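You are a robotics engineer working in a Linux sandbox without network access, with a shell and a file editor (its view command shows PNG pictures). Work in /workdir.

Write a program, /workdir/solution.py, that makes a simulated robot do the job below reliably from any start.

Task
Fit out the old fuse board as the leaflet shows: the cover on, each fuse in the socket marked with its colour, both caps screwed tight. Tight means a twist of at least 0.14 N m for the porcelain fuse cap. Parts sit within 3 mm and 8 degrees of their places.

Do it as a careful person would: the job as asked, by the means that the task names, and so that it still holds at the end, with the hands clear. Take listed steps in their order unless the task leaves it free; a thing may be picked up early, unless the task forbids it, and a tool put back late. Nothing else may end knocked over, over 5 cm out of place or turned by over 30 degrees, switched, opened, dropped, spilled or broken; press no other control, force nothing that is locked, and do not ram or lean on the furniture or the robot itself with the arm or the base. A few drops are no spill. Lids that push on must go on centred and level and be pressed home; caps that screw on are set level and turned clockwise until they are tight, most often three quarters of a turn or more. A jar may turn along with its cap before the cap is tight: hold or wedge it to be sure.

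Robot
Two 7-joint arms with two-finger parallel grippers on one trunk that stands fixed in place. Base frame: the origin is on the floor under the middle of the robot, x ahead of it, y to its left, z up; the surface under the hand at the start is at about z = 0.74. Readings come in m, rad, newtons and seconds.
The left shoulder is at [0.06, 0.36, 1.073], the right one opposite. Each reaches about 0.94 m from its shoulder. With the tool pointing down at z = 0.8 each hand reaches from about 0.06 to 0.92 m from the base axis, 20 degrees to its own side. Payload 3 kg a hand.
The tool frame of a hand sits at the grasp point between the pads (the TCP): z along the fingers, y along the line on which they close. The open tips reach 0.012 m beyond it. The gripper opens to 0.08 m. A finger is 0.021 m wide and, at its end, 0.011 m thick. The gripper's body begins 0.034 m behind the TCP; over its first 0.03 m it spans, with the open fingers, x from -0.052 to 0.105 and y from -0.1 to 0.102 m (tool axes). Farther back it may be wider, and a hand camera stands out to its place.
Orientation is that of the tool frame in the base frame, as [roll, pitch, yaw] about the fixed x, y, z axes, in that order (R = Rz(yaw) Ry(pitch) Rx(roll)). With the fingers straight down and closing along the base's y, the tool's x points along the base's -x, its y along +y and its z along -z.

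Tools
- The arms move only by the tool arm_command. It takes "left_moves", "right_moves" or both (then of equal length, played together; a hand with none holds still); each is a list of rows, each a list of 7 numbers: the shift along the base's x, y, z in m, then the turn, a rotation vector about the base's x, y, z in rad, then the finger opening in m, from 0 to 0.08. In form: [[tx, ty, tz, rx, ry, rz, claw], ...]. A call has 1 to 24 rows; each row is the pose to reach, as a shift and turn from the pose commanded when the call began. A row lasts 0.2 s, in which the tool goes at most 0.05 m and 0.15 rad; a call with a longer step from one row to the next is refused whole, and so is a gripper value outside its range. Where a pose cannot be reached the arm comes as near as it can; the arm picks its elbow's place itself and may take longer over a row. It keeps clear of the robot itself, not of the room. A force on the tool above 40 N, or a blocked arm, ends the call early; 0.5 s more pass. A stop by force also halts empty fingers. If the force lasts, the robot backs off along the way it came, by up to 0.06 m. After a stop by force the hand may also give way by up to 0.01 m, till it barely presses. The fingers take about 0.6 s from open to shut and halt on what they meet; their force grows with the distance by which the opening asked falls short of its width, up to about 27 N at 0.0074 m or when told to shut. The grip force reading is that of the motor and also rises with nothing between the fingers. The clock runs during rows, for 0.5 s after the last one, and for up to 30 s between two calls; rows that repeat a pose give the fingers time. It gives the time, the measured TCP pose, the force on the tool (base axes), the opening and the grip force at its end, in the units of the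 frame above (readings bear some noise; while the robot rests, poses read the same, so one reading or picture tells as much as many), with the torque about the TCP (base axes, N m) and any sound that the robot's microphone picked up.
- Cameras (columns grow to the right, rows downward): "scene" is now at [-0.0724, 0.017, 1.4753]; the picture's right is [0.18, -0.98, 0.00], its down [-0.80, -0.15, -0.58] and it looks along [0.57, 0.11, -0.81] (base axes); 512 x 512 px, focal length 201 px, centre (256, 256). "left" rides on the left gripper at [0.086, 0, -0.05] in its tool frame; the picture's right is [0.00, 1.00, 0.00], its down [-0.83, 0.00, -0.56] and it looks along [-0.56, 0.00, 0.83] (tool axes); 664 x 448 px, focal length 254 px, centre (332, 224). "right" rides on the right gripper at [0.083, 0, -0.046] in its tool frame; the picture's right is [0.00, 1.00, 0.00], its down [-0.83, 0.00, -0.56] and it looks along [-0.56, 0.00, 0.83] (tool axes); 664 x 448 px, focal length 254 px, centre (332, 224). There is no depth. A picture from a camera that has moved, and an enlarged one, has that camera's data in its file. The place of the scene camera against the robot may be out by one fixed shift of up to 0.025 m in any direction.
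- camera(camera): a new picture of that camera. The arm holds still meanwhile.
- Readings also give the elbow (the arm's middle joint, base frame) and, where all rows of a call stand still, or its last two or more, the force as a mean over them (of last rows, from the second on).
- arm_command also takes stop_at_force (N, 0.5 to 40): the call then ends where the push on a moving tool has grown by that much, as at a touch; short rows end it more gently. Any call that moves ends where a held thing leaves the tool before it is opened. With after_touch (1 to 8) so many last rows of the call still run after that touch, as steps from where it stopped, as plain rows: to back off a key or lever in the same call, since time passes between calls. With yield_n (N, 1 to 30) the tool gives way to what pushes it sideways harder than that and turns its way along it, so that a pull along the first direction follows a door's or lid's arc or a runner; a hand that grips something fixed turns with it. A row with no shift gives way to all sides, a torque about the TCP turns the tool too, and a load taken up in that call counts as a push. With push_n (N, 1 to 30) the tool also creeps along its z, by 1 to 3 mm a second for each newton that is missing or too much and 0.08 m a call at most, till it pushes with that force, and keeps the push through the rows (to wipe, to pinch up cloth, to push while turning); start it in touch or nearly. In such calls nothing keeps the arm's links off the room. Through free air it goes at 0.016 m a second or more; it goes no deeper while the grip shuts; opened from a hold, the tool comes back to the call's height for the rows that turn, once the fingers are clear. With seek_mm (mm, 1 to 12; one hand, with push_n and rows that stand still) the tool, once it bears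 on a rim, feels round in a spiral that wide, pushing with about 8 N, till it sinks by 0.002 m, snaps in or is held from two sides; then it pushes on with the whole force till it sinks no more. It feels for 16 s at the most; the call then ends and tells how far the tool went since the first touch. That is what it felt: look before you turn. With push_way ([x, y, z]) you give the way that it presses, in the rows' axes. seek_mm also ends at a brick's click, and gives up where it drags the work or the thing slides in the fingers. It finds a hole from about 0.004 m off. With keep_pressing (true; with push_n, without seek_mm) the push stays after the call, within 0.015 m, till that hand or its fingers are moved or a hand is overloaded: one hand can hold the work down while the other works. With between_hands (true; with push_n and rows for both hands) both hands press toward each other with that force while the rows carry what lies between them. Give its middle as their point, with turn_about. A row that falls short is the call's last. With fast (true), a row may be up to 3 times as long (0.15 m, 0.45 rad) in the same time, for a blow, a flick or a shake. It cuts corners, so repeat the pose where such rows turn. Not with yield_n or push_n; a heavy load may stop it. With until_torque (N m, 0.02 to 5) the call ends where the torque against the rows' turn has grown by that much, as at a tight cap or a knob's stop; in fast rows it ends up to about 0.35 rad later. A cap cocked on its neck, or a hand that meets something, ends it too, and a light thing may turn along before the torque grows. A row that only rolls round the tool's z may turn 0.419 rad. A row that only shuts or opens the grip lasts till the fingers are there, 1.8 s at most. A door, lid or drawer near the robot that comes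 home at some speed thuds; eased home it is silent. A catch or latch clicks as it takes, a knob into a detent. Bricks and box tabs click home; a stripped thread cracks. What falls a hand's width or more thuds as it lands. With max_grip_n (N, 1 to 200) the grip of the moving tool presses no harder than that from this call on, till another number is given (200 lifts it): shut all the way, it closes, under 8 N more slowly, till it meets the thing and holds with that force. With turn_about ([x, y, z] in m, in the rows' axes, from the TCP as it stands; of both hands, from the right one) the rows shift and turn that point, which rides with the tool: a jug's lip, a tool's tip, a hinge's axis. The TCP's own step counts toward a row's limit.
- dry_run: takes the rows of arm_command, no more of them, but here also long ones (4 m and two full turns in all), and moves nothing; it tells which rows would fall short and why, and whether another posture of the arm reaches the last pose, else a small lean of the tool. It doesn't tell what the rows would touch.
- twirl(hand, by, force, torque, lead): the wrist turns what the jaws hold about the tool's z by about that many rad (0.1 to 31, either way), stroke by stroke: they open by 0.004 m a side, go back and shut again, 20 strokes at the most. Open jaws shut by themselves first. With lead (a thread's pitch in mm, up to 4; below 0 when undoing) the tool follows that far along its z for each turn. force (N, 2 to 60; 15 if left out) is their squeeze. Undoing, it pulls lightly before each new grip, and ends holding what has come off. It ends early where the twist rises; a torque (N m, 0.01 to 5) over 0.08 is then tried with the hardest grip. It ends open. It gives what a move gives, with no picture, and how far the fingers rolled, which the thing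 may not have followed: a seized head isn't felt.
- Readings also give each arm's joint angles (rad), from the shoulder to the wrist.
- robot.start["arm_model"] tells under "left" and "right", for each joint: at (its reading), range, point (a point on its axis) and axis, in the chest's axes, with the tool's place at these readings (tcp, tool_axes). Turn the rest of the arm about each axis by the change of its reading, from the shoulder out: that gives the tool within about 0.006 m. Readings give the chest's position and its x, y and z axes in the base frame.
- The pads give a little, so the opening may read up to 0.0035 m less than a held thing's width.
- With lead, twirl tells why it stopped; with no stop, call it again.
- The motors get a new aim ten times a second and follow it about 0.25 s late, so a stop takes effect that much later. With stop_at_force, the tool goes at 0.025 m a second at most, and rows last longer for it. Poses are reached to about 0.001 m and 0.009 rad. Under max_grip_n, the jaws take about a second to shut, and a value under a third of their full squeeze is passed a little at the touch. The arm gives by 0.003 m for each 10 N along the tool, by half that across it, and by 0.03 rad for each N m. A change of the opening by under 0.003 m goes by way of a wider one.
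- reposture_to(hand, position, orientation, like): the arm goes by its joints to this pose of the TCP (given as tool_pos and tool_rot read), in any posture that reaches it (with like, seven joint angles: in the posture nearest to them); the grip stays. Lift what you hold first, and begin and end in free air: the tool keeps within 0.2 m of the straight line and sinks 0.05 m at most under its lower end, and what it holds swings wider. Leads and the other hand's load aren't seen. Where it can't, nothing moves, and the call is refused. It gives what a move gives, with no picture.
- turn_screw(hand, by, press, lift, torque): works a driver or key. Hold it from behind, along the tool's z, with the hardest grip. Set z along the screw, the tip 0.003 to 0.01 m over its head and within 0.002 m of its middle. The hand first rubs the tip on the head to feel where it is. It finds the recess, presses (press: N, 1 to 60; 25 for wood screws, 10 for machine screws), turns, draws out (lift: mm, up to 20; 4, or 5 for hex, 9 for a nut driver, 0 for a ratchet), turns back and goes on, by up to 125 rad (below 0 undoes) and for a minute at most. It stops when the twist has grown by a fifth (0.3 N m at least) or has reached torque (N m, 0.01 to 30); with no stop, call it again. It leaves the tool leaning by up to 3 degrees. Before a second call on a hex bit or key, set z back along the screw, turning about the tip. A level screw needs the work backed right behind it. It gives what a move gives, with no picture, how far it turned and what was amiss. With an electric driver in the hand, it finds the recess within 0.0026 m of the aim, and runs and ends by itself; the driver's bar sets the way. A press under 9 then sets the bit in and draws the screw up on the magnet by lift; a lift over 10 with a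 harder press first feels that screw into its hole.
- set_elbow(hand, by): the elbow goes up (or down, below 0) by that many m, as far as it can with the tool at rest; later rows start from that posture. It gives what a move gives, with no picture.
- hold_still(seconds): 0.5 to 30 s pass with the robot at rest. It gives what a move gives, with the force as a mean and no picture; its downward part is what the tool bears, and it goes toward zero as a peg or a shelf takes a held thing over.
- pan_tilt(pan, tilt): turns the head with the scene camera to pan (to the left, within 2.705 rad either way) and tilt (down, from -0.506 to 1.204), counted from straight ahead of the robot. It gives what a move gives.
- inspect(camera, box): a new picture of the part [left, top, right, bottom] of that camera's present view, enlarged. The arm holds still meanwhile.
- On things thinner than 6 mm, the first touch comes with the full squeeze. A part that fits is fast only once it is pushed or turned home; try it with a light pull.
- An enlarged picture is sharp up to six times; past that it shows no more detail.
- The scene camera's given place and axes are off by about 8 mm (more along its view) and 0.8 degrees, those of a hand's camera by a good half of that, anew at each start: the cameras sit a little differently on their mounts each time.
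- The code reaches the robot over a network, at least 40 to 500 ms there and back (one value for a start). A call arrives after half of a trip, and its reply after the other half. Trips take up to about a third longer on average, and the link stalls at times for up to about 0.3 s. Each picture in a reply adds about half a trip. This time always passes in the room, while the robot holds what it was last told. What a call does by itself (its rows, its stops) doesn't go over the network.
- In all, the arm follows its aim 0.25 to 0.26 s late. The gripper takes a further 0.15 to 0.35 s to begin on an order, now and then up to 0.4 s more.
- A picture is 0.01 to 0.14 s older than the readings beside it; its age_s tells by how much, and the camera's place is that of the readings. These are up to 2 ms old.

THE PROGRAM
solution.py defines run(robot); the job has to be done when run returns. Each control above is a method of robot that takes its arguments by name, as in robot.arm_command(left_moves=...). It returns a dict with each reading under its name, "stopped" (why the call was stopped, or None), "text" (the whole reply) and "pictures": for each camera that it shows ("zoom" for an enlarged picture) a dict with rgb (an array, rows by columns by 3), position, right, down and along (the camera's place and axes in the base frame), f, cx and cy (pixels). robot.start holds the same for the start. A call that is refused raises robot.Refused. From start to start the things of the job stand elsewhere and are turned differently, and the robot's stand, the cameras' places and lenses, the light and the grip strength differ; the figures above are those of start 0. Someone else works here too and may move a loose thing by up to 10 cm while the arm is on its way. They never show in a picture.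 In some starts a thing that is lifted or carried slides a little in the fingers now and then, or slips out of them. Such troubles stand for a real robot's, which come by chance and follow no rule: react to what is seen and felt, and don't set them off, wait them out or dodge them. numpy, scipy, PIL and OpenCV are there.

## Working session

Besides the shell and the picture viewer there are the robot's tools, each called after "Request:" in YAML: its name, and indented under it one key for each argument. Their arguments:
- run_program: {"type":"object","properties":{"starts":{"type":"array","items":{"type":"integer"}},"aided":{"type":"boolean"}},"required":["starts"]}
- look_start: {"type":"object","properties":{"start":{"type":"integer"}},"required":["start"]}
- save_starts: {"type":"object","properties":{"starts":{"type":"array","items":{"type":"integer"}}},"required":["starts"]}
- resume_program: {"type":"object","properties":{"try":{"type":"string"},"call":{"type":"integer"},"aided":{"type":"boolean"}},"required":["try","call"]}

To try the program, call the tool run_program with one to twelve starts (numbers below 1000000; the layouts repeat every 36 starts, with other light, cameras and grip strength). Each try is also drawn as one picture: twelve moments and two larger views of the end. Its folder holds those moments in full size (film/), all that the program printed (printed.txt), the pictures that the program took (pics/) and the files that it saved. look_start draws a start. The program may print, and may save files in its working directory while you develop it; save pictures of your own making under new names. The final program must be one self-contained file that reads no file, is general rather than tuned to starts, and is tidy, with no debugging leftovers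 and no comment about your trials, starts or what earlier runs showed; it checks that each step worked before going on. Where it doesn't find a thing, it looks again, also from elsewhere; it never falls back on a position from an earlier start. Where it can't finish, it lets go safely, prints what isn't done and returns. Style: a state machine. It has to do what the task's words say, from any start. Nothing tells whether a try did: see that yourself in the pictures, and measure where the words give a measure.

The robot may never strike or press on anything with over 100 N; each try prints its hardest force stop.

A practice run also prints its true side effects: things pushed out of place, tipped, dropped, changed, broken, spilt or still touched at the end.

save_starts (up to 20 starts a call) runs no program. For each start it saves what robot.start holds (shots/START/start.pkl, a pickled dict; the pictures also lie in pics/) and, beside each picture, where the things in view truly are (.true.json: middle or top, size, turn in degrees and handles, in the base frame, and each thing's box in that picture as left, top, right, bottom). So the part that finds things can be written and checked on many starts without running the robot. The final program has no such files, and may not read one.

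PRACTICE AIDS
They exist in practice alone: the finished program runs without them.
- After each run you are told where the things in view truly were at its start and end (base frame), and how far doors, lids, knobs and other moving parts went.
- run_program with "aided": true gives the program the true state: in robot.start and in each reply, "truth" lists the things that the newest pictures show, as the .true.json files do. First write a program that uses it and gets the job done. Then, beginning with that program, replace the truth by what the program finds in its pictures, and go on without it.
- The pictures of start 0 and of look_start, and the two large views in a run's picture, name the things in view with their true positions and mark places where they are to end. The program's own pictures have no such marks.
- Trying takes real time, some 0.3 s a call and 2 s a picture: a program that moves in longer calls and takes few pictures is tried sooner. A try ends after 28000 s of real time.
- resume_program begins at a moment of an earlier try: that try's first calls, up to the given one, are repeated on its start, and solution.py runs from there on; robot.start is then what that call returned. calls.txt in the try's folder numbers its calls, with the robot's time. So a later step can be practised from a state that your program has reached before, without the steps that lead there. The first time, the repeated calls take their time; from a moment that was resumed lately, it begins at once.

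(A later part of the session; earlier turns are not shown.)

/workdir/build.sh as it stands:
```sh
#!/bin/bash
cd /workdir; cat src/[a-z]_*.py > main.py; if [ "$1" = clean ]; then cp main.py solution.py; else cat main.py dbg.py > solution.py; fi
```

```bash
cd /workdir && sed -n 1,310p src/g_job.py
```

```text
# ---------------------------------------------------------------- the job

STEPS = ("cover", None), ("green fuse", "green"), ("red fuse", "red"), ("cap", "green"), ("cap", "red")
LOOKOUTS = np.array([(x, y, TABLE) for x, y in
                     ((0.6, -0.2), (0.5, 0.15), (0.8, 0.0), (0.8, -0.35), (0.45, -0.55), (0.35, -0.2))])
SIDES = -1.1, 0.0, 1.1  # rolls of the hand that show a thing from three sides
LEAST_SUPPORT = 25
ARMS_LENGTH = 1.0
PATIENCE = 12  # setbacks in one step
IN_HAND = np.array([0.003, 0.001, 0.004, 0.01, 0.06, 0.01])
IN_PLACE = np.array([0.002, 0.002, 0.005, 0.12, 0.12, 0])


class Job:
    """A state machine: each state is a method that returns the next. A Setback leads to recover."""

    def __init__(self, robot):
        self.robot = robot
        readings = dict(robot.start)
        self.arms = [Arm(robot, side, readings) for side in ("right", "left")]
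        self.first_views = [arm.first_view for arm in self.arms]
        self.scene = None
        self.steps = list(STEPS)
        self.grips = grips(self.kind)
        self.target = None  # the step's part as it was last seen at rest
        self.plan = None
        self.in_hand = None  # the pose of the held part in the tool's axes
        self.last_place = None  # where to begin a search
        self.proud = 0.0  # how far over its seat the part was last seen
        self.presses = 0  # how often it was worked home since it was put in
        self.tight = False
        self.setbacks = 0
        self.given_up = False

    def run(self):
        state = self.find_board
        while state:
            try:
                state = state()
            except (Setback, self.robot.Refused) as trouble:
                print(f"Setback in {state.__name__}: {trouble}")
                self.setbacks += 1
                state = None if state == self.finish else self.finish if self.given_up else self.recover
            if self.setbacks > PATIENCE and not self.given_up:
                state = self.give_up

    # -- states

    def find_board(self):
        self.rise(self.arms[0])
        self.rest(self.arms[1])
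        for view in chain(self.first_views, map(self.look_at, LOOKOUTS)):
            boards = detect(view, "board")
            if boards and boards[0].score > SURE:
                self.scene = Scene(boards[0])
                return self.survey
        raise Setback("the board is nowhere to be seen")

    def survey(self):
        """Look at the board from three sides and from close by: take stock, and fit the camera's mount."""
        arm, scene = self.arm, self.scene
        views, self.first_views, sights = self.first_views, [], []
        for roll in SIDES:
            views.append(self.look_at(scene.board.at + 0.03 * UP, roll))
            sights.append(arm.look(scene.board.points))
        self.fit_mount(sights, 0.015)
        scene.survey(views)
        for roll in (1.7, 0.6):
            pose = arm.within_reach(pointing_down(scene.board.at + 0.14 * UP, arm.bearing(scene.board.at) + roll))
            if arm.clearance(pose, scene.obstacles(), arm.opening) > 0.01:
                self.travel(pose)
                sights.append(arm.look())
        self.fit_mount(sights, 0.006)
        arm.calibrated = True
        return self.prepare if self.target else self.choose

    def choose(self):
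        """Of the known things that could be the step's part, take a sure one near the board."""
        self.last_place = board = self.scene.board.at
        parts = [thing for thing in self.scene.loose if thing.kind == self.kind and thing.score > SURE]
        self.target = max(parts, key=lambda thing: thing.score - 0.5 * distance(thing.at, board), default=None)
        return self.prepare if self.target else self.search

    def search(self):
        """Look round the table for the step's part, however it rests, and examine all that might be it."""
        def worth_a_look(place):
            return (any(distance(place, arm.shoulder) < ARMS_LENGTH for arm in self.arms)
                    and all(distance(place, other) > 0.02 for other in examined))

        scene, examined = self.scene, []
        for spot in [self.last_place, scene.board.at, *LOOKOUTS]:
            views = [self.look_at(spot, roll) for roll in SIDES]
            scene.follow_board(*(view.without(self.seated) for view in views))
            for view in views:
                scene.note(view)
            places = [place for place in scene.suspects(views, self.kind) if worth_a_look(place)][:3]
            places.append(self.seated.middle)
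            ranks = [distance(place, self.last_place) + 0.06 * rank for rank, place in enumerate(places)]
            for place in filter(worth_a_look, np.array(places)[np.argsort(ranks)]):
                examined.append(place)
                self.target = self.examine(place)
                if self.target:
                    return self.check if self.sits_level(self.target) else self.prepare
        self.setbacks += PATIENCE // 2
        raise Setback(f"the {self.kind} is nowhere to be seen")

    def prepare(self):
        """Settle which arm takes the part, how, and whether it must be put down on the way."""
        scene, part = self.scene, self.target
        scene.settle(part)
        picks = self.picks()
        self.plan = self.cheapest([plan for plan in picks if plan.grip.fits]) or self.detour(picks)
        if not self.plan:  # try again without the doubtful things, and with the poses that once failed
            known, scene.loose = scene.loose, [thing for thing in scene.loose if thing.score > SURE or thing is part]
            spoilt, self.arm.spoilt = self.arm.spoilt, []
            return self.prepare if scene.loose != known or spoilt else self.drag
        self.change_to(self.plan.arm)
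        return self.approach if self.arm.calibrated else self.survey

    def drag(self):
        """Where the fingers cannot get round the part, draw it into the open with their shut tips."""
        arm, pose, shift = next(self.drags(), (None, None, None))
        if not arm:
            self.setbacks += PATIENCE // 4
            raise Setback(f"there is no way to take the {self.kind} where it is")
        self.change_to(arm)
        if not arm.calibrated:
            return self.survey
        arm.unwind()
        arm.opening = 0
        self.travel(raised(pose, HOVER))
        if arm.sink(raised(pose, -2 * STEP), 4 * STEP):
            arm.rows(np.linspace(np.zeros(6), (*shift, 0, 0, 0), 16), push_n=TOUCH, push_way=[0, 0, -1])
        arm.go(raised(arm.pose, HOVER), pace=0.3)
        self.last_place = self.target.middle + shift
        self.setbacks += 1
        return self.search

    def approach(self):
        """Go over the part and see whether all is still as planned."""
        arm, plan, scene, known = self.arm, self.plan, self.scene, self.target
        arm.unwind()
        arm.opening = plan.grip.opening
        self.travel(backed(plan.pick, HOVER))
        view = arm.look()
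        scene.loose.remove(known)
        scene.follow_board(view)
        scene.note(view)
        guesses = [thing for thing in [known, *scene.loose]
                   if thing.kind == self.kind and distance(thing.at, known.at) < 0.6 * known.radius]
        part = max((self.refit(guess, view) for guess in guesses), key=lambda thing: thing.score)
        if part.score < FAINT:
            raise Setback(f"the {self.kind} is not where it was seen")
        self.target = part
        scene.settle(part)
        pick = best_pose(arm, tool_poses(self.kind, part.pose, plan.grip.hold), scene.obstacles(part), arm.opening)[1]
        if pick is None:
            self.setbacks += 1
            arm.spoilt.append(plan.pick)
            return self.prepare
        plan.pick = pick
        return self.grasp

    def grasp(self):
        """Go down round the part, look once more, shut the fingers and lift."""
        arm, plan = self.arm, self.plan
        hold = inverse(self.target.pose) @ plan.pick
        self.reach_down(plan.pick)
        part = self.refit(self.target, arm.look(self.target.points))
        if part.score < GLIMPSED or distance((part.pose @ hold)[:3, 3], plan.pick[:3, 3]) > 0.005:
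            raise Setback(f"the {self.kind} is not between the fingers")
        arm.creep(part.pose @ hold)
        self.in_hand = inverse(hold)
        self.in_hand[::2, 3] = (inverse(arm.pose) @ part.pose)[::2, 3]
        self.scene.loose.remove(self.target)
        arm.grip(0)
        self.check_hold()
        self.presses = 0
        if arm.go(raised(arm.pose, 0.01), stop_at_force=2 * TOUCH):
            self.let_go(plan.grip.opening)
            raise Setback(f"the {self.kind} does not come free")
        arm.go(arm.within_reach(raised(arm.pose, HOVER - 0.01)))
        return self.carry

    def carry(self):
        """Bring the part over its place, and measure both it and the board there."""
        arm, scene = self.arm, self.scene
        self.check_hold()
        above = LONGEST_SLIDE + STEP + (self.part.entry if self.plan.spot is None else 0)
        goal = self.goal
        self.travel(raised(self.tool_for(goal), above))
        if self.plan.spot is not None:
            return self.put_down
        if not scene.follow_board(self.look_past_part()) and not self.plan.setbacks:
            raise Setback("the board is not seen where it was")
        if distance(self.goal[:3, 3], goal[:3, 3]) > 0.01:
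            return self.carry
        self.measure_hold()
        return self.insert

    def set_aside(self):
        """Find a free spot for the held part: in a good stance if the hold allows it, else as it hangs."""
        plan = replace(self.plan, grip=replace(self.plan.grip, hold=inverse(self.in_hand)))
        height = max(0.02, Thing(self.kind, self.in_hand).points[:, 2].max())
        hanging = [(0, pointing_down(spot + height * UP, self.arm.bearing(spot)) @ self.in_hand)
                   for spot in self.scene.free_spots(self.held.radius)[:40]]
        self.plan = self.detour([plan]) or self.cheapest([plan], hanging) or self.plan
        if self.plan.spot is None:
            raise Setback(f"there is no room to put the {self.kind} down")
        return self.carry

    def put_down(self):
        """Set the part on the table, to take it anew from there."""
        down = self.tool_for(self.goal)
        self.measure_hold()
        with suppress(Setback):
            down = self.tool_for(self.goal)
        self.arm.sink(raised(down, -0.002), 3 * STEP)
        self.last_place = self.held.middle
        self.setbacks += 1
        self.let_go(self.plan.grip.opening)
        return self.finish if self.given_up else self.search

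    def insert(self):
        """Lower the part into its place; where it catches, feel for the way in."""
        arm = self.arm
        home = self.tool_for(self.goal)
        deepest = home[2, 3] + (THREAD_DEPTH if self.kind == "cap" else 0)
        limit = deepest - 0.003
        if self.kind != "cover":  # the fingers stop short of the socket's rim
            limit = max(limit, TABLE + RIM_TOP * MM - lowest(home, FINGER_BOXES) + 0.002)
            deepest = max(deepest, limit)
        arm.sink(raised(home, limit - home[2, 3]), home[2, 3] + self.part.entry + 2 * STEP - limit)
        self.check_hold()
        if arm.height > deepest + 0.0025:
            self.feel_in()
        if arm.height > deepest + 0.005:
            arm.go(raised(arm.pose, 0.03))
            raise Setback(f"the {self.kind} did not go in")
        self.let_go(self.plan.grip.opening)
        return self.check

    def check(self):
        """See from two sides how the part sits, and what it still needs."""
        if max(self.arm.overreach(self.over_seat(HOVER, 0.0))) > -0.005:
            self.change_to(self.board_arm)
        if not self.arm.calibrated:
            return self.survey
        views = []
        for roll in (0.4, 1.8):
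            self.travel(self.arm.within_reach(self.over_seat(HOVER, self.arm.mirror * roll)))
            views.append(self.arm.look())
        if not self.scene.follow_board(*(view.without(self.seated) for view in views)):
            raise Setback("the board is not where it was")
        self.target = part = self.seen_in_place(views)
        if part.score < self.part.likeness:
            raise Setback(f"the {self.kind} is not in its place")
        self.proud = part.at[2] - self.seat_pose[2, 3]
        if self.sits_level(part) and self.proud < 0.002 and (self.tight or self.kind != "cap"):
            return self.next_step
        self.setbacks += 1
        if self.kind == "cap" and self.proud < THREAD_DEPTH + 0.002 and self.sits_level(part):
            return self.tighten
        return self.seat if self.sits_level(part) and self.presses < 3 else self.prepare

    def seat(self):
        """Take hold again, higher up and so that the fingers right it if it leans, and work the part home."""
        self.arm.opening = opening = self.part.width + SPARE_OPENING + 0.01
        rolls = self.arm.mirror * MID_STROKE + STROKE * np.linspace(-0.5, 0.5, 9)
        pose = max((self.over_seat(self.proud, roll) for roll in rolls),
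                   key=lambda pose: abs(pose[:2, 1] @ self.target.pose[:2, 2]))
        if self.kind == "cover":
            pose = raised(self.tool_for(self.seat_pose, holding_at(self.part.tips_home)), self.proud)
        self.reach_down(pose)
        self.arm.creep(pose)
        self.arm.grip(0)
        self.feel_in()
        self.presses += 1
        self.let_go(opening)
        return self.check

    def tighten(self):
        """Screw the cap down stroke by stroke, slowly near its end, until its twist rises."""
        arm = self.arm
        arm.opening = opening = self.part.width + 0.01
        proud, first_roll = self.proud, arm.mirror * MID_STROKE + STROKE / 2
        self.reach_down(self.over_seat(proud, first_roll))
        while proud > -THREAD_PITCH:
            arm.creep(self.over_seat(max(proud, 0), first_roll))
            arm.grip(0)
            step = 0.3 if proud > THREAD_PITCH * STROKE / (2 * np.pi) + 0.001 else 0.125
            if arm.screw(STROKE, step, THREAD_PITCH * (proud > 0), until_torque=0.12) and self.twist_home():
                self.tight = True
                break
            turned = first_roll - arm.roll
            proud -= THREAD_PITCH * max(turned, 1) / (2 * np.pi)
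            arm.grip(opening)
            arm.screw(-turned, 0.4)
        self.let_go(opening)
        return self.check

    def next_step(self):
        kind, label = self.steps.pop(0)
        self.scene.fitted[label] = kind
        self.scene.reshape_board()
        self.plan, self.tight, self.setbacks = None, False, 0
        self.arm.spoilt.clear()
```

```bash
cd /workdir && sed -n 310,620p src/g_job.py
```

```text
        self.arm.spoilt.clear()
        if not self.steps:
            return self.finish
        self.grips = grips(self.kind)
        return self.choose

    def recover(self):
        """After a setback: get clear, and go on from what is seen of the place where it happened."""
        arm = self.arm
        self.last_place = arm.pose[:3, 3] * (1, 1, 0) + TABLE * UP
        if not self.holding:
            self.let_go(max(arm.opening, 0.04))
        if not self.scene:
            return self.find_board
        if self.holding:
            self.scene.follow_board(self.look_at(self.scene.board.at))
            self.plan.setbacks += 1
            return self.carry if self.plan.setbacks < 2 else self.set_aside
        if self.plan:
            arm.spoilt.append(self.plan.pick)
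        if not arm.calibrated:
            self.scene.follow_board(self.look_at(self.scene.board.at))
        return self.search if arm.calibrated else self.survey

    def give_up(self):
        self.given_up = True
        return self.set_aside if self.holding else self.finish

    def finish(self):
        """Get the hand clear, and tell how the job stands."""
        left = ", ".join(f"{kind} ({label} socket)" if label else kind for kind, label in self.steps)
        print(f"Not done: {left}" if left else "The board is fitted out.")
        if self.holding:
            self.arm.go(raised(self.arm.pose, TABLE - self.held.points[:, 2].min()), stop_at_force=TOUCH)
        self.let_go(max(self.arm.opening, 0.04))
        self.rise(self.arm)
        return None

    # -- the step at hand

    @property
    def kind(self):
        return self.steps[0][0]

    @property
    def part(self):
        return PARTS[self.kind]

    @property
    def seat_pose(self):
        return self.scene.place_on_board(self.steps[0][1], self.part.seat)

    @property
    def seated(self):
        return Thing(self.kind, self.seat_pose)

    @property
    def board_arm(self):
        return min(self.arms, key=lambda arm: distance(arm.shoulder, self.scene.board.at))

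    @property
    def goal(self):
        return self.seat_pose if self.plan.spot is None else self.plan.spot

    @property
    def held(self):
        return Thing(self.kind, self.arm.pose @ self.in_hand, SURE)

    @property
    def holding(self):
        return self.in_hand is not None and abs(self.arm.gap - self.plan.grip.width + 0.001) < 0.004

    # -- planning

    def picks(self, shift=(0, 0, 0)):
        """The ways to take the part where it rests, or would after this shift, the cheapest first."""
        obstacles, found = self.scene.obstacles(self.target), []
        for grip in self.grips:
            poses = tool_poses(self.kind, frame(shift) @ self.target.pose, grip.hold)
            for arm in self.arms:
                cost, pick = best_pose(arm, poses, obstacles, grip.opening)
                if pick is not None:
                    found.append(Plan(cost + grip.cost + 0.5 * (arm is not self.arm), arm, grip, pick))
        return sorted(found, key=lambda plan: plan.cost)

    def drags(self):
        """Ways to drag the part to where it can be taken: the arm, its pose on the part's top, and the shift."""
        part, obstacles = self.target, self.scene.obstacles(self.target)
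        turns = np.arange(12) * np.pi / 6
        ways = [spin(turn)[:3, 0] for turn in turns]
        if self.kind != "cover" and abs(part.pose[2, 2]) < 0.8:  # along its axis, so that it does not roll
            ways = [unit(part.pose[:3, 2] * (sign, sign, 0)) for sign in (1, -1)]
        walls = cKDTree(obstacles[obstacles[:, 2] > part.points[:, 2].min() + 0.005, :2])
        shifts = [length * way for length, way in product((0.035, 0.06), ways)]
        for shift in shifts:
            room = [walls.query((part.points + share * shift)[:, :2])[0].min() for share in np.linspace(0, 1, 12)]
            if min(room) > min(room[0] - 0.001, 0.008) and self.picks(shift):
                top = frame((*(part.middle + 0.006 * unit(shift))[:2], part.points[:, 2].max()))
                for tilt, arm in product(TILTS, self.arms):
                    poses = [top @ holding_at(0, tilt, yaw=turn) for turn in turns]
                    pose = best_pose(arm, poses, np.vstack([obstacles, obstacles - shift]), 0)[1]
                    if pose is not None:
                        yield arm, pose, shift

    def cheapest(self, picks, spots=((0, None),)):
        """The best way on from one of these picks: to the part's place, or to one of these (cost, spot) pairs."""
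        obstacles, best, least = self.scene.obstacles(self.target), None, np.inf
        for plan, (toll, spot) in product(picks, spots):
            where, opening = (self.seat_pose, None) if spot is None else (spot, plan.grip.opening)
            cost = plan.cost + toll
            if cost < least:
                cost += best_pose(plan.arm, tool_poses(self.kind, where, plan.grip.hold), obstacles, opening)[0]
            if cost < least:
                best, least = replace(plan, cost=cost, spot=spot), cost
        return best

    def detour(self, picks):
        """A plan that puts the part down on the free table, as near to upright as one of these picks allows."""
        poses = stances(self.kind)
        for rank, stance in enumerate(poses):
            able = [plan for plan in picks if tool_poses(self.kind, raised(stance, TABLE), plan.grip.hold)]
            if able and (plan := self.cheapest(able, self.handy_spots(stance, poses[:max(rank, 1)]))):
                return plan
        return None

    def handy_spots(self, stance, better):
        """Poses in this stance on the free table near the board, each with the cost of going on to a better one."""
        def dip(grip, poses, height):
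            tools = chain(*(tool_poses(self.kind, raised(pose, height), grip.hold) for pose in poses))
            return max((-tool[2, 2] for tool in tools), default=0)

        part, board = self.target, self.scene.board
        grip = max(self.grips, key=lambda grip: min(
            dip(grip, [stance], TABLE), dip(grip, better, TABLE + self.part.seat * grip.fits)) - 0.1 * grip.cost)
        obstacles, found = self.scene.obstacles(part), []
        spots = self.scene.free_spots(Thing(self.kind, UPRIGHT).radius, part)[:160:4]
        headings = np.arange(1 if stance is UPRIGHT and self.kind != "cover" else 8) * np.pi / 4
        for spot, heading in product(spots, headings):
            pose = frame(spot, heading * UP) @ stance
            for arm in sorted(self.arms, key=lambda arm: arm is not self.board_arm):
                cost = best_pose(arm, tool_poses(self.kind, pose, grip.hold), obstacles, grip.opening)[0]
                if cost < np.inf:
                    cost += distance(spot, board.at) + distance(spot, part.at) + 2 * (arm is not self.board_arm)
                    found.append((cost, pose))
                    break
        return sorted(found, key=lambda entry: entry[0])

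    def tool_for(self, goal, hold=None):
        """The tool pose that has the part at this goal."""
        hold = inverse(self.in_hand) if hold is None else hold
        pose = best_pose(self.arm, tool_poses(self.kind, goal, hold), self.scene.obstacles())[1]
        if pose is None:
            raise Setback(f"the {self.kind} cannot be brought to its place as it is held")
        return pose

    def over_seat(self, height, roll):
        """The tool pose with this roll, upright and this high over where it would hold the seated part."""
        pose = raised(self.seat_pose @ holding_at(self.part.tips_home), height)
        return self.arm.join(np.r_[self.arm.split(pose)[:6], roll])

    # -- looking

    def aim_at(self, spot, roll):
        self.rise(self.arm)
        self.arm.unwind()
        if not self.holding:
            self.arm.opening = 0.08
        self.arm.go(self.arm.viewpoint(spot, roll))

    def look_at(self, spot, roll=0.0):
        self.aim_at(spot, roll)
        return self.look_past_part()

    def look_past_part(self):
        view = self.arm.look()
        return view.without(self.held) if self.holding else view

    def examine(self, place):
        """Look at a place from three sides, enlarged; gives the step's part if it is there."""
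        around = place + (0.03 + Thing(self.kind, UPRIGHT).radius) * CUBE[np.abs(CUBE).sum(1) == 1]
        views = []
        for roll in SIDES[::-1] if self.arm.roll > self.arm.split(self.arm.viewpoint(place))[6] else SIDES:
            self.aim_at(place, roll)
            views.append(self.arm.look(around))
        part = self.scene.identify(views, self.kind, place, self.seen_in_place(views))
        return part if part.score > self.part.likeness and part.support > LEAST_SUPPORT else None

    def refit(self, part, view):
        turn_shows = self.kind == "cover" or abs(part.pose[2, 2]) < 0.8
        slack = RESTING * (1, 1, 1, 1, 1, turn_shows)
        tries = [fit(Thing(self.kind, part.pose), [view], slack, within, behind=self.scene.board)
                 for within in (0.002, 0.004)]
        return max(tries, key=lambda thing: thing.score - 20 * distance(thing.at, part.at))

    def fit_mount(self, sights, within):
        """Fit the board and the camera's mount to several pictures at once."""
        for share in (1, 0.4):
            fit(self.scene.board, sights, FLAT, within * share, mount_slack=np.repeat((0.004, 0.006), 3))
        if self.scene.board.score < SURE:
            self.arm.mount[:] = 0
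            raise Setback("the pictures of the board do not agree")

    def measure_hold(self):
        """Find the part in the fingers, where it may have slid down or swung round."""
        tool, held = self.arm.pose, self.held
        view = self.arm.look(np.vstack([held.points, held.points - LONGEST_SLIDE * UP]))
        for swings in ((0,), (0.2, -0.2), (0.45, -0.45, 0.7, -0.7)):
            tries = [fit(Thing(self.kind, raised(tool @ frame(turn=(0, angle, 0)) @ self.in_hand, -slide)),
                         [view], IN_HAND, 0.003, tool, self.scene.board)
                     for angle, slide in product(swings, np.linspace(0, LONGEST_SLIDE, 6))]
            best = max(tries, key=lambda thing: thing.score - 10 * distance(thing.at, held.at))
            if best.score > FAINT:
                self.in_hand = inverse(tool) @ best.pose
                return

    def seen_in_place(self, views):
        """The best match for the step's part in its place on the board, be it home, proud or leaning."""
        poses = [raised(self.seat_pose, proud) for proud in np.arange(5) * 0.004]
        leans = [0.65 * self.part.lean * spin(turn)[:3, 0] for turn in np.arange(6) * np.pi / 3]
        poses += [self.seat_pose @ frame(0.02 * UP, lean) @ frame(-0.015 * UP) for lean in leans]
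        if self.target and self.sits_level(self.target):
            poses.append(self.target.pose)
        return max((fit(Thing(self.kind, pose), views, IN_PLACE, 0.004, behind=self.scene.board) for pose in poses),
                   key=lambda thing: thing.support)

    def sits_level(self, part):
        """Is the part upright over its seat, and no higher than where it enters?"""
        pose = inverse(self.seat_pose) @ part.pose
        off = Thing(self.kind, pose).middle[:2]
        return pose[2, 2] > np.cos(self.part.lean) and np.linalg.norm(off) < 0.008 and pose[2, 3] < 0.02

    # -- moving

    def rise(self, arm):
        if arm.height < OVER_ALL - 0.01:
            arm.go(arm.within_reach(raised(arm.pose, OVER_ALL - arm.height)))

    def rest(self, arm):
        self.rise(arm)
        arm.go(arm.resting)

    def change_to(self, arm):
        if arm is not self.arm:
            self.rest(self.arm)
            self.arm = arm
            arm.reposture(arm.viewpoint(self.scene.board.at))

    def travel(self, goal):
        """Move to a pose by the lowest route that keeps clear of all things."""
        arm, obstacles = self.arm, self.scene.obstacles()
        start = arm.pose
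        load = None if self.in_hand is None else Thing(self.kind, self.in_hand).points
        routes = [[goal]] + [[arm.within_reach(raised(pose, max(0, height - pose[2, 3]))) for pose in (start, goal)]
                             + [goal] for height in (0.89, 0.96, OVER_ALL)]

        def risk(route):
            gaps = np.array([arm.clearance(pose, obstacles, max(arm.opening, arm.gap), load)
                             for pose in arm.path([start, *route], 0.015)])
            return (np.maximum(1 - gaps / ROOMY, 0) ** 3 + 0.005).sum()

        if arm.go(*min(routes, key=risk)):
            arm.spoilt.append(goal)
            raise Setback("the arm did not get to its pose")

    def reach_down(self, pose):
        """Bring the open fingers down along their length, to a last step from the pose."""
        self.travel(backed(pose, HOVER))
        if self.arm.go(backed(pose, STEP), stop_at_force=TOUCH):
            raise Setback("the fingers did not get down")

    def feel_in(self):
        self.arm.rows([np.zeros(6)] * 4, push_n=6, seek_mm=3, push_way=[0, 0, -1])

    def twist_home(self):
        """Turn on by small steps while measuring the twist; tells whether it got high enough."""
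        twists = []
        for _ in range(12):
            self.arm.screw(0.04, 0.04)
            twists.append(self.arm.twist)
            self.arm.grip(0)
            twists.append(self.arm.twist)
            if np.mean(twists[-4:]) > TIGHT_TWIST and len(twists) >= 4:
                return True
        return False

    def let_go(self, opening):
        """Open the fingers and draw them back."""
        self.in_hand = None
        self.arm.grip(opening)
        if self.arm.height < 0.87:
            self.arm.go(backed(self.arm.pose, HOVER), pace=0.5)

    def check_hold(self):
        if not self.holding:
            raise Setback(f"the {self.kind} is not in the fingers")


def run(robot):
    Job(robot).run()
```

```bash
cd /workdir && cp -r src bak/src_e33 && cat inj.sh && sed -n 1,80p inj.py && ./inj.sh 'DROP={"cover":0.3,"green fuse":0.3,"red fuse":0.3,"cap":0.3}; LIFT_SHARE=0.3; FLING=0.3' && tail -5 solution.py
```

```text
#!/bin/bash
cd /workdir; ./build.sh; cat inj.py >> solution.py; echo "$1" >> solution.py


# ---- injected troubles (development only)
_rng = np.random.default_rng(int(_time.time() * 1000) % 2 ** 31)
_state = [None]
_armed = {}
_NAMES = {"cover": "two-hole fuse cover", "red fuse": "red bottle fuse", "green fuse": "green bottle fuse", "cap": "porcelain fuse cap"}
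def _truth():
    j = _job[0]
    found = [t for t in j.robot.camera(camera=j.arm.side).get("truth") or [] if t["name"] == _NAMES[j.kind]]
    for t in found: _p("      TRUTH", t["centre"], "yaw", t["yaw"], "tilt", t["tilt"], t["foot_top_z"])
    return found
_identify2 = Scene.identify
def _identify3(self, *a):
    part = _identify2(self, *a)
    _pickle.dump(_truth(), open("tr%03d.pkl" % (_count[0] - 3), "wb"))
    return part
Scene.identify = _identify3
_rows = Arm.rows
def _dropping_rows(self, rows, **o):
    j = _job[0]
    key = len(j.steps)
    if key not in _armed:
        _armed[key] = _rng.choice(["grasp", "carry"], p=[LIFT_SHARE, 1 - LIFT_SHARE]) if _rng.random() < DROP.get(j.kind if j.steps else None, 0) else None
    if j.steps and j.holding and self.opening == 0 and _armed[key] == _state[0] and np.linalg.norm(rows[-1][:3]) > 0.03:
        _armed[key] = None
        k = _rng.integers(0, len(rows))
        moves = [[*map(float, row), 0.0] for row in rows[:k]] + [[*map(float, row), float(j.plan.grip.width + 0.008)] for row in (list(rows) + [rows[-1]] * 3)[k:k + 4]]
        if _state[0] == "grasp":
            moves = [[*map(float, np.array(rows[-1]) * f), 0.0] for f in np.array([0.5, 1]) * _rng.uniform(0.3, 1)]
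            if _rng.random() < FLING:
                axis = j.arm.pose[:3, 1] * _rng.choice([1, -1]) if j.kind != "cover" or _rng.random() < 0.4 else j.arm.pose[:3, 0] * _rng.choice([1, -1])
                top = np.array(rows[-1]); top[2] = 0.09; angle = _rng.uniform(0.5, 0.9)
                moves = [[*map(float, top * f), 0.0] for f in (0.4, 0.7, 1)] + [[*map(float, top[:3]), *map(float, axis * angle * f), 0.0] for f in np.linspace(0, 1, 8)[1:]]
            moves += [moves[-1][:6] + [float(j.plan.grip.width + 0.008)]] * 3
        _p("   INJECT drop in", _state[0], k, "of", len(rows))
        self.call("arm_command", **{self.side + "_moves": moves[:24]})
        _rows(self, [np.zeros(6)])
        return True
    return _rows(self, rows, **o)
Arm.rows = _dropping_rows
def _track(name):
    f = getattr(Job, name)
    @_ft.wraps(f)
    def g(self):
        _state[0] = name
        return f(self)
    setattr(Job, name, g)
for _n in "find_board survey choose search prepare drag approach grasp carry set_aside put_down insert check seat tighten next_step recover give_up finish".split():
    _track(_n)
_tool_for = Job.tool_for
_skewed = {}
def _skew_tool_for(self, goal, hold=None):
    pose = _tool_for(self, goal, hold)
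    if _state[0] == "insert" and SKEW.get(self.kind) and len(self.steps) not in _skewed:
        a = _rng.uniform(0, 6.28); d = _rng.uniform(*SKEW[self.kind]); _skewed[len(self.steps)] = 1
        _p("   INJECT skew %.1f mm" % (d * 1000))
        pose = frame((d * np.cos(a), d * np.sin(a), 0)) @ pose
    return pose
Job.tool_for = _skew_tool_for
DROP, SKEW, LIFT_SHARE, FLING = {}, {}, 0.35, 0.5
FORCE_DRAG = False
_dragged = set()
_picks = Job.picks
def _forced_picks(self, shift=(0, 0, 0)):
    if FORCE_DRAG and not any(shift) and self.target.pose[2, 2] < 0.9 and len(self.steps) not in _dragged:
        return []
    if any(shift): _dragged.add(len(self.steps)); _p("   INJECT drag", shift)
    return _picks(self, shift)
Job.picks = _forced_picks
        return []
    if any(shift): _dragged.add(len(self.steps)); _p("   INJECT drag", shift)
    return _picks(self, shift)
Job.picks = _forced_picks
DROP={"cover":0.3,"green fuse":0.3,"red fuse":0.3,"cap":0.3}; LIFT_SHARE=0.3; FLING=0.3
```

Request:
run_program:
  starts: [181,183,185,187,189,191,193,195,197,199,180,182]
  aided: true

```text
start 181: the program ran to its end; ended at 597 s after 292 calls; force stops 0; side effects: none; picture: runs/048_start181/film.png
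truly, at the start (base frame, m): slate fuse board middle [0.635, -0.02, 0.771], turned -83.0 degrees; two-hole fuse cover middle [0.81, -0.173, 0.758], turned -44.0 degrees; red bottle fuse middle [0.511, 0.099, 0.765], turned -59.0 degrees; green bottle fuse middle [0.578, 0.141, 0.765], turned -47.0 degrees; porcelain fuse cap middle [0.431, 0.004, 0.756], turned -47.0 degrees; porcelain fuse cap middle [0.747, 0.074, 0.756], turned -39.0 degrees; blue bottle fuse middle [0.449, 0.088, 0.771], turned 135.0 degrees; wooden fuse stand middle [0.449, 0.088, 0.753], turned -45.0 degrees; fuse board leaflet middle [0.824, 0.25, 0.873], turned -32.0 degrees
truly, at the end (base frame, m): slate fuse board middle [0.636, -0.02, 0.771], turned -83.0 degrees; two-hole fuse cover middle [0.651, -0.019, 0.779], turned 97.0 degrees; red bottle fuse middle [0.656, -0.049, 0.794], turned 160.0 degrees; green bottle fuse middle [0.648, 0.013, 0.794], turned -56.0 degrees; porcelain fuse cap middle [0.656, -0.049, 0.808], turned 139.0 degrees; porcelain fuse cap middle [0.648, 0.013, 0.809], turned 34.0 degrees; blue bottle fuse middle [0.449, 0.088, 0.771], turned 135.0 degrees; wooden fuse stand middle [0.449, 0.088, 0.753], turned -45.0 degrees; fuse board leaflet middle [0.824, 0.25, 0.873], turned -32.0 degrees
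Setback in approach: the cover is not where it was seen
Setback in carry: the cover is not in the fingers
The board is fitted out.

start 183: the program ran to its end; ended at 459 s after 239 calls; force stops 0; side effects: none; picture: runs/048_start183/film.png
truly, at the start (base frame, m): slate fuse board middle [0.567, -0.161, 0.771], turned 143.0 degrees; two-hole fuse cover middle [0.529, -0.355, 0.758], turned -40.0 degrees; red bottle fuse middle [0.511, 0.035, 0.765], turned 173.0 degrees; green bottle fuse middle [0.402, -0.145, 0.765], turned 102.0 degrees; porcelain fuse cap middle [0.625, 0.163, 0.756], turned -15.0 degrees; porcelain fuse cap middle [0.398, -0.235, 0.756], turned 150.0 degrees; blue bottle fuse middle [0.48, 0.145, 0.771], turned 90.0 degrees; wooden fuse stand middle [0.48, 0.145, 0.753], turned -90.0 degrees; fuse board leaflet middle [0.85, -0.077, 0.873], turned -85.0 degrees
truly, at the end (base frame, m): slate fuse board middle [0.566, -0.162, 0.771], turned 144.0 degrees; two-hole fuse cover middle [0.557, -0.174, 0.779], turned -36.0 degrees; red bottle fuse middle [0.531, -0.156, 0.794], turned 67.0 degrees; green bottle fuse middle [0.581, -0.193, 0.794], turned 34.0 degrees; porcelain fuse cap middle [0.532, -0.156, 0.809], turned 56.0 degrees; porcelain fuse cap middle [0.582, -0.193, 0.809], turned -30.0 degrees; fuse board leaflet middle [0.85, -0.077, 0.873], turned -85.0 degrees; blue bottle fuse middle [0.48, 0.145, 0.771], turned 90.0 degrees; wooden fuse stand middle [0.48, 0.145, 0.753], turned -90.0 degrees
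The board is fitted out.

start 185: the program ran to its end; ended at 485 s after 244 calls; force stops 0; side effects: none; picture: runs/048_start185/film.png
truly, at the start (base frame, m): slate fuse board middle [0.653, -0.14, 0.771], turned -22.0 degrees; two-hole fuse cover middle [0.915, -0.282, 0.758], turned 40.0 degrees; red bottle fuse middle [0.623, 0.133, 0.765], turned 126.0 degrees; green bottle fuse middle [0.421, 0.104, 0.765], turned 24.0 degrees; porcelain fuse cap middle [0.63, 0.06, 0.756], turned -75.0 degrees; porcelain fuse cap middle [0.744, -0.02, 0.756], turned 135.0 degrees; blue bottle fuse middle [0.484, -0.018, 0.771], turned 135.0 degrees; wooden fuse stand middle [0.484, -0.018, 0.753], turned -45.0 degrees
truly, at the end (base frame, m): slate fuse board middle [0.65, -0.139, 0.771], turned -21.0 degrees; two-hole fuse cover middle [0.655, -0.124, 0.779], turned -21.0 degrees; red bottle fuse middle [0.685, -0.135, 0.794], turned 140.0 degrees; green bottle fuse middle [0.626, -0.113, 0.794], turned -10.0 degrees; porcelain fuse cap middle [0.626, -0.113, 0.809], turned 12.0 degrees; porcelain fuse cap middle [0.684, -0.135, 0.809], turned 152.0 degrees; fuse board leaflet middle [0.928, -0.005, 0.873], turned -48.0 degrees; blue bottle fuse middle [0.484, -0.018, 0.771], turned 135.0 degrees; wooden fuse stand middle [0.484, -0.018, 0.753], turned -45.0 degrees
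The board is fitted out.

start 187: the program ran to its end; ended at 1122 s after 493 calls; force stops 0; side effects: none; picture: runs/048_start187/film.png
truly, at the start (base frame, m): slate fuse board middle [0.724, -0.123, 0.771], turned -103.0 degrees; two-hole fuse cover middle [0.822, -0.364, 0.758], turned -81.0 degrees; red bottle fuse middle [0.657, -0.283, 0.765], turned 146.0 degrees; green bottle fuse middle [0.568, 0.085, 0.765], turned -35.0 degrees; porcelain fuse cap middle [0.655, 0.084, 0.756], turned -140.0 degrees; porcelain fuse cap middle [0.919, -0.255, 0.756], turned -22.0 degrees; blue bottle fuse middle [0.484, -0.018, 0.771], turned 135.0 degrees; wooden fuse stand middle [0.484, -0.018, 0.753], turned -45.0 degrees; fuse board leaflet middle [0.85, 0.097, 0.873], turned -46.0 degrees
truly, at the end (base frame, m): slate fuse board middle [0.724, -0.124, 0.771], turned -103.0 degrees; two-hole fuse cover middle [0.739, -0.127, 0.779], turned -103.0 degrees; red bottle fuse middle [0.732, -0.157, 0.794], turned 146.0 degrees; green bottle fuse middle [0.747, -0.097, 0.794], turned -3.0 degrees; porcelain fuse cap middle [0.747, -0.097, 0.809], turned 57.0 degrees; porcelain fuse cap middle [0.959, -0.338, 0.756], turned 0.0 degrees; fuse board leaflet middle [0.85, 0.097, 0.873], turned -46.0 degrees; blue bottle fuse middle [0.484, -0.018, 0.771], turned 135.0 degrees; wooden fuse stand middle [0.484, -0.018, 0.753], turned -45.0 degrees
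Setback in carry: the arm did not get to its pose
Setback in carry: the board is not seen where it was
Setback in carry: the arm did not get to its pose
Setback in approach: the cap is not where it was seen
Setback in drag: there is no way to take the cap where it is
Not done: cap (red socket)

start 189: the program ran to its end; ended at 693 s after 339 calls; force stops 0; side effects: none; picture: runs/048_start189/film.png
truly, at the start (base frame, m): slate fuse board middle [0.725, -0.118, 0.771], turned -40.0 degrees; two-hole fuse cover middle [0.888, -0.264, 0.758], turned -89.0 degrees; red bottle fuse middle [0.618, 0.02, 0.765], turned -151.0 degrees; green bottle fuse middle [0.647, -0.2, 0.765], turned -155.0 degrees; porcelain fuse cap middle [0.531, 0.024, 0.756], turned -62.0 degrees; porcelain fuse cap middle [0.679, -0.267, 0.756], turned -67.0 degrees; blue bottle fuse middle [0.484, -0.018, 0.771], turned 135.0 degrees; wooden fuse stand middle [0.484, -0.018, 0.753], turned -45.0 degrees
truly, at the end (base frame, m): slate fuse board middle [0.724, -0.117, 0.771], turned -40.0 degrees; two-hole fuse cover middle [0.733, -0.105, 0.779], turned -40.0 degrees; red bottle fuse middle [0.758, -0.125, 0.794], turned -164.0 degrees; green bottle fuse middle [0.711, -0.085, 0.794], turned -129.0 degrees; porcelain fuse cap middle [0.758, -0.125, 0.809], turned -8.0 degrees; porcelain fuse cap middle [0.711, -0.085, 0.809], turned 123.0 degrees; fuse board leaflet middle [0.946, 0.052, 0.873], turned -56.0 degrees; blue bottle fuse middle [0.484, -0.018, 0.771], turned 135.0 degrees; wooden fuse stand middle [0.484, -0.018, 0.753], turned -45.0 degrees
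Setback in carry: the arm did not get to its pose
Setback in carry: the green fuse is not in the fingers
Setback in carry: the arm did not get to its pose
The board is fitted out.

start 191: the program ran to its end; ended at 510 s after 262 calls; force stops 0; side effects: none; picture: runs/048_start191/film.png
truly, at the start (base frame, m): slate fuse board middle [0.452, -0.161, 0.771], turned -96.0 degrees; two-hole fuse cover middle [0.405, -0.424, 0.758], turned -75.0 degrees; red bottle fuse middle [0.54, 0.001, 0.765], turned 49.0 degrees; green bottle fuse middle [0.497, 0.001, 0.765], turned -5.0 degrees; porcelain fuse cap middle [0.509, 0.128, 0.756], turned -34.0 degrees; porcelain fuse cap middle [0.573, -0.242, 0.756], turned -88.0 degrees; fuse board leaflet middle [0.726, -0.173, 0.873], turned -86.0 degrees; blue bottle fuse middle [0.38, 0.045, 0.771], turned 90.0 degrees; wooden fuse stand middle [0.38, 0.045, 0.753], turned -90.0 degrees
truly, at the end (base frame, m): slate fuse board middle [0.452, -0.161, 0.771], turned -96.0 degrees; two-hole fuse cover middle [0.468, -0.162, 0.779], turned -96.0 degrees; red bottle fuse middle [0.465, -0.193, 0.794], turned 101.0 degrees; green bottle fuse middle [0.471, -0.132, 0.794], turned 36.0 degrees; porcelain fuse cap middle [0.465, -0.193, 0.809], turned 133.0 degrees; porcelain fuse cap middle [0.471, -0.131, 0.809], turned 152.0 degrees; fuse board leaflet middle [0.726, -0.173, 0.873], turned -86.0 degrees; blue bottle fuse middle [0.38, 0.045, 0.771], turned 90.0 degrees; wooden fuse stand middle [0.38, 0.045, 0.753], turned -90.0 degrees
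Setback in carry: the arm did not get to its pose
The board is fitted out.

start 193: the program ran to its end; ended at 698 s after 329 calls; force stops 0; side effects: none; picture: runs/048_start193/film.png
truly, at the start (base frame, m): slate fuse board middle [0.728, -0.083, 0.771], turned -129.0 degrees; two-hole fuse cover middle [0.834, -0.3, 0.758], turned -38.0 degrees; red bottle fuse middle [0.451, 0.124, 0.765], turned 38.0 degrees; green bottle fuse middle [0.804, -0.179, 0.765], turned -15.0 degrees; porcelain fuse cap middle [0.646, 0.085, 0.756], turned 42.0 degrees; porcelain fuse cap middle [0.724, -0.26, 0.756], turned 79.0 degrees; blue bottle fuse middle [0.52, 0.018, 0.771], turned 135.0 degrees; wooden fuse stand middle [0.52, 0.018, 0.753], turned -45.0 degrees
truly, at the end (base frame, m): slate fuse board middle [0.724, -0.086, 0.771], turned -129.0 degrees; two-hole fuse cover middle [0.736, -0.096, 0.779], turned -129.0 degrees; red bottle fuse middle [0.716, -0.12, 0.794], turned 66.0 degrees; green bottle fuse middle [0.755, -0.072, 0.794], turned -86.0 degrees; porcelain fuse cap middle [0.756, -0.072, 0.809], turned -165.0 degrees; porcelain fuse cap middle [0.717, -0.12, 0.809], turned 3.0 degrees; blue bottle fuse middle [0.52, 0.018, 0.771], turned 135.0 degrees; wooden fuse stand middle [0.52, 0.018, 0.753], turned -45.0 degrees; fuse board leaflet middle [1.025, 0.036, 0.873], turned -36.0 degrees
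Setback in carry: the arm did not get to its pose
Setback in carry: the cap is not in the fingers
The board is fitted out.

start 195: the program ran to its end; ended at 638 s after 307 calls; force stops 0; side effects: none; picture: runs/048_start195/film.png
truly, at the start (base frame, m): slate fuse board middle [0.662, -0.05, 0.771], turned 75.0 degrees; two-hole fuse cover middle [0.91, -0.115, 0.758], turned -131.0 degrees; red bottle fuse middle [0.253, 0.107, 0.765], turned 72.0 degrees; green bottle fuse middle [0.488, 0.13, 0.765], turned 94.0 degrees; porcelain fuse cap middle [0.533, 0.161, 0.756], turned -122.0 degrees; porcelain fuse cap middle [0.681, -0.268, 0.756], turned 161.0 degrees; blue bottle fuse middle [0.414, 0.053, 0.771], turned 135.0 degrees; wooden fuse stand middle [0.414, 0.053, 0.753], turned -45.0 degrees; fuse board leaflet middle [0.769, 0.22, 0.873], turned -55.0 degrees
truly, at the end (base frame, m): slate fuse board middle [0.662, -0.049, 0.771], turned 75.0 degrees; two-hole fuse cover middle [0.646, -0.046, 0.779], turned -104.0 degrees; red bottle fuse middle [0.654, -0.015, 0.794], turned 26.0 degrees; green bottle fuse middle [0.638, -0.075, 0.794], turned -42.0 degrees; porcelain fuse cap middle [0.655, -0.015, 0.809], turned 88.0 degrees; porcelain fuse cap middle [0.638, -0.075, 0.809], turned 2.0 degrees; fuse board leaflet middle [0.769, 0.22, 0.873], turned -55.0 degrees; blue bottle fuse middle [0.414, 0.053, 0.771], turned 135.0 degrees; wooden fuse stand middle [0.414, 0.053, 0.753], turned -45.0 degrees
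Setback in carry: the arm did not get to its pose
Setback in approach: the cap is not where it was seen
The board is fitted out.

start 197: the program ran to its end; ended at 738 s after 323 calls; force stops 0; side effects: none; picture: runs/048_start197/film.png
truly, at the start (base frame, m): slate fuse board middle [0.541, -0.178, 0.771], turned 36.0 degrees; two-hole fuse cover middle [0.579, 0.035, 0.758], turned 85.0 degrees; red bottle fuse middle [0.535, 0.178, 0.765], turned 46.0 degrees; green bottle fuse middle [0.466, 0.102, 0.765], turned -76.0 degrees; porcelain fuse cap middle [0.439, 0.049, 0.756], turned 120.0 degrees; porcelain fuse cap middle [0.363, -0.117, 0.756], turned 146.0 degrees; blue bottle fuse middle [0.43, 0.295, 0.771], turned 90.0 degrees; wooden fuse stand middle [0.43, 0.295, 0.753], turned -90.0 degrees; porcelain switch insert middle [0.44, -0.48, 0.764], turned -65.0 degrees; fuse board leaflet middle [0.788, -0.014, 0.873], turned -93.0 degrees; knurled brass ring middle [0.57, -0.53, 0.744], turned 90.0 degrees
truly, at the end (base frame, m): slate fuse board middle [0.538, -0.179, 0.771], turned 37.0 degrees; two-hole fuse cover middle [0.528, -0.165, 0.779], turned 37.0 degrees; red bottle fuse middle [0.553, -0.147, 0.794], turned 25.0 degrees; green bottle fuse middle [0.504, -0.184, 0.794], turned -83.0 degrees; porcelain fuse cap middle [0.554, -0.147, 0.809], turned -91.0 degrees; porcelain fuse cap middle [0.504, -0.184, 0.809], turned -41.0 degrees; fuse board leaflet middle [0.788, -0.014, 0.873], turned -93.0 degrees; porcelain switch insert middle [0.44, -0.48, 0.764], turned -65.0 degrees; oak switch block middle [0.48, -0.671, 0.755], turned -87.0 degrees
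Setback in carry: the arm did not get to its pose
The board is fitted out.

start 199: the program ran to its end; ended at 670 s after 303 calls; force stops 0; side effects: none; picture: runs/048_start199/film.png
truly, at the start (base frame, m): slate fuse board middle [0.732, -0.153, 0.771], turned -165.0 degrees; two-hole fuse cover middle [0.891, -0.26, 0.758], turned 71.0 degrees; red bottle fuse middle [0.595, -0.088, 0.765], turned 102.0 degrees; green bottle fuse middle [0.648, -0.025, 0.765], turned -42.0 degrees; porcelain fuse cap middle [0.631, 0.034, 0.756], turned 35.0 degrees; porcelain fuse cap middle [0.808, -0.35, 0.756], turned -49.0 degrees; blue bottle fuse middle [0.484, -0.018, 0.771], turned 135.0 degrees; wooden fuse stand middle [0.484, -0.018, 0.753], turned -45.0 degrees; fuse board leaflet middle [0.919, 0.079, 0.873], turned -60.0 degrees
truly, at the end (base frame, m): slate fuse board middle [0.732, -0.154, 0.771], turned -165.0 degrees; two-hole fuse cover middle [0.736, -0.169, 0.779], turned 15.0 degrees; red bottle fuse middle [0.706, -0.177, 0.794], turned 42.0 degrees; green bottle fuse middle [0.766, -0.161, 0.794], turned -69.0 degrees; porcelain fuse cap middle [0.706, -0.177, 0.809], turned 126.0 degrees; porcelain fuse cap middle [0.766, -0.161, 0.809], turned 144.0 degrees; blue bottle fuse middle [0.484, -0.018, 0.771], turned 135.0 degrees; fuse board leaflet middle [0.919, 0.079, 0.873], turned -60.0 degrees; wooden fuse stand middle [0.484, -0.018, 0.753], turned -45.0 degrees
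Setback in carry: the arm did not get to its pose
The board is fitted out.

start 180: the program ran to its end; ended at 914 s after 443 calls; force stops 0; side effects: none; picture: runs/048_start180/film.png
truly, at the start (base frame, m): slate fuse board middle [0.603, -0.035, 0.771], turned 59.0 degrees; two-hole fuse cover middle [0.843, -0.325, 0.758], turned 37.0 degrees; red bottle fuse middle [0.588, 0.13, 0.765], turned 88.0 degrees; green bottle fuse middle [0.695, -0.154, 0.765], turned 7.0 degrees; porcelain fuse cap middle [0.659, 0.245, 0.756], turned -138.0 degrees; porcelain fuse cap middle [0.741, -0.119, 0.756], turned -88.0 degrees; blue bottle fuse middle [0.449, 0.088, 0.771], turned 135.0 degrees; wooden fuse stand middle [0.449, 0.088, 0.753], turned -45.0 degrees
truly, at the end (base frame, m): slate fuse board middle [0.603, -0.033, 0.771], turned 59.0 degrees; two-hole fuse cover middle [0.588, -0.025, 0.779], turned 59.0 degrees; red bottle fuse middle [0.605, 0.001, 0.794], turned 96.0 degrees; green bottle fuse middle [0.573, -0.051, 0.794], turned 41.0 degrees; porcelain fuse cap middle [0.605, 0.002, 0.809], turned -77.0 degrees; porcelain fuse cap middle [0.573, -0.051, 0.809], turned 95.0 degrees; blue bottle fuse middle [0.449, 0.088, 0.771], turned 135.0 degrees; wooden fuse stand middle [0.449, 0.088, 0.753], turned -45.0 degrees; fuse board leaflet middle [0.926, 0.12, 0.873], turned -48.0 degrees
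Setback in carry: the arm did not get to its pose
Setback in carry: the arm did not get to its pose
Setback in carry: the arm did not get to its pose
Setback in carry: the cap cannot be brought to its place as it is held
Setback in carry: the cap cannot be brought to its place as it is held
Setback in carry: the board is not seen where it was
The board is fitted out.

start 182: the program ran to its end; ended at 916 s after 446 calls; force stops 0; side effects: none; picture: runs/048_start182/film.png
truly, at the start (base frame, m): slate fuse board middle [0.345, -0.446, 0.771], turned -64.0 degrees; two-hole fuse cover middle [0.356, -0.682, 0.758], turned -167.0 degrees; red bottle fuse middle [0.41, -0.197, 0.765], turned -140.0 degrees; green bottle fuse middle [0.483, -0.447, 0.765], turned -163.0 degrees; porcelain fuse cap middle [0.447, -0.273, 0.756], turned -28.0 degrees; porcelain fuse cap middle [0.524, -0.599, 0.756], turned 49.0 degrees; blue bottle fuse middle [0.33, -0.205, 0.771], turned 90.0 degrees; wooden fuse stand middle [0.33, -0.205, 0.753], turned -90.0 degrees; fuse board leaflet middle [0.721, -0.413, 0.873], turned -96.0 degrees
truly, at the end (base frame, m): slate fuse board middle [0.344, -0.446, 0.771], turned -64.0 degrees; two-hole fuse cover middle [0.359, -0.44, 0.779], turned -64.0 degrees; red bottle fuse middle [0.372, -0.467, 0.794], turned -24.0 degrees; green bottle fuse middle [0.345, -0.412, 0.794], turned -66.0 degrees; porcelain fuse cap middle [0.345, -0.411, 0.809], turned 105.0 degrees; porcelain fuse cap middle [0.372, -0.467, 0.809], turned -139.0 degrees; blue bottle fuse middle [0.33, -0.205, 0.771], turned 90.0 degrees; wooden fuse stand middle [0.33, -0.205, 0.753], turned -90.0 degrees; fuse board leaflet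 middle [0.721, -0.413, 0.873], turned -96.0 degrees
Setback in carry: the arm did not get to its pose
Setback in carry: the red fuse is not in the fingers
Setback in carry: the cap is not in the fingers
Setback in approach: the cap is not where it was seen
Setback in carry: the cap cannot be brought to its place as it is held
Setback in carry: the cap cannot be brought to its place as it is held
Setback in carry: the board is not seen where it was
The board is fitted out.
```

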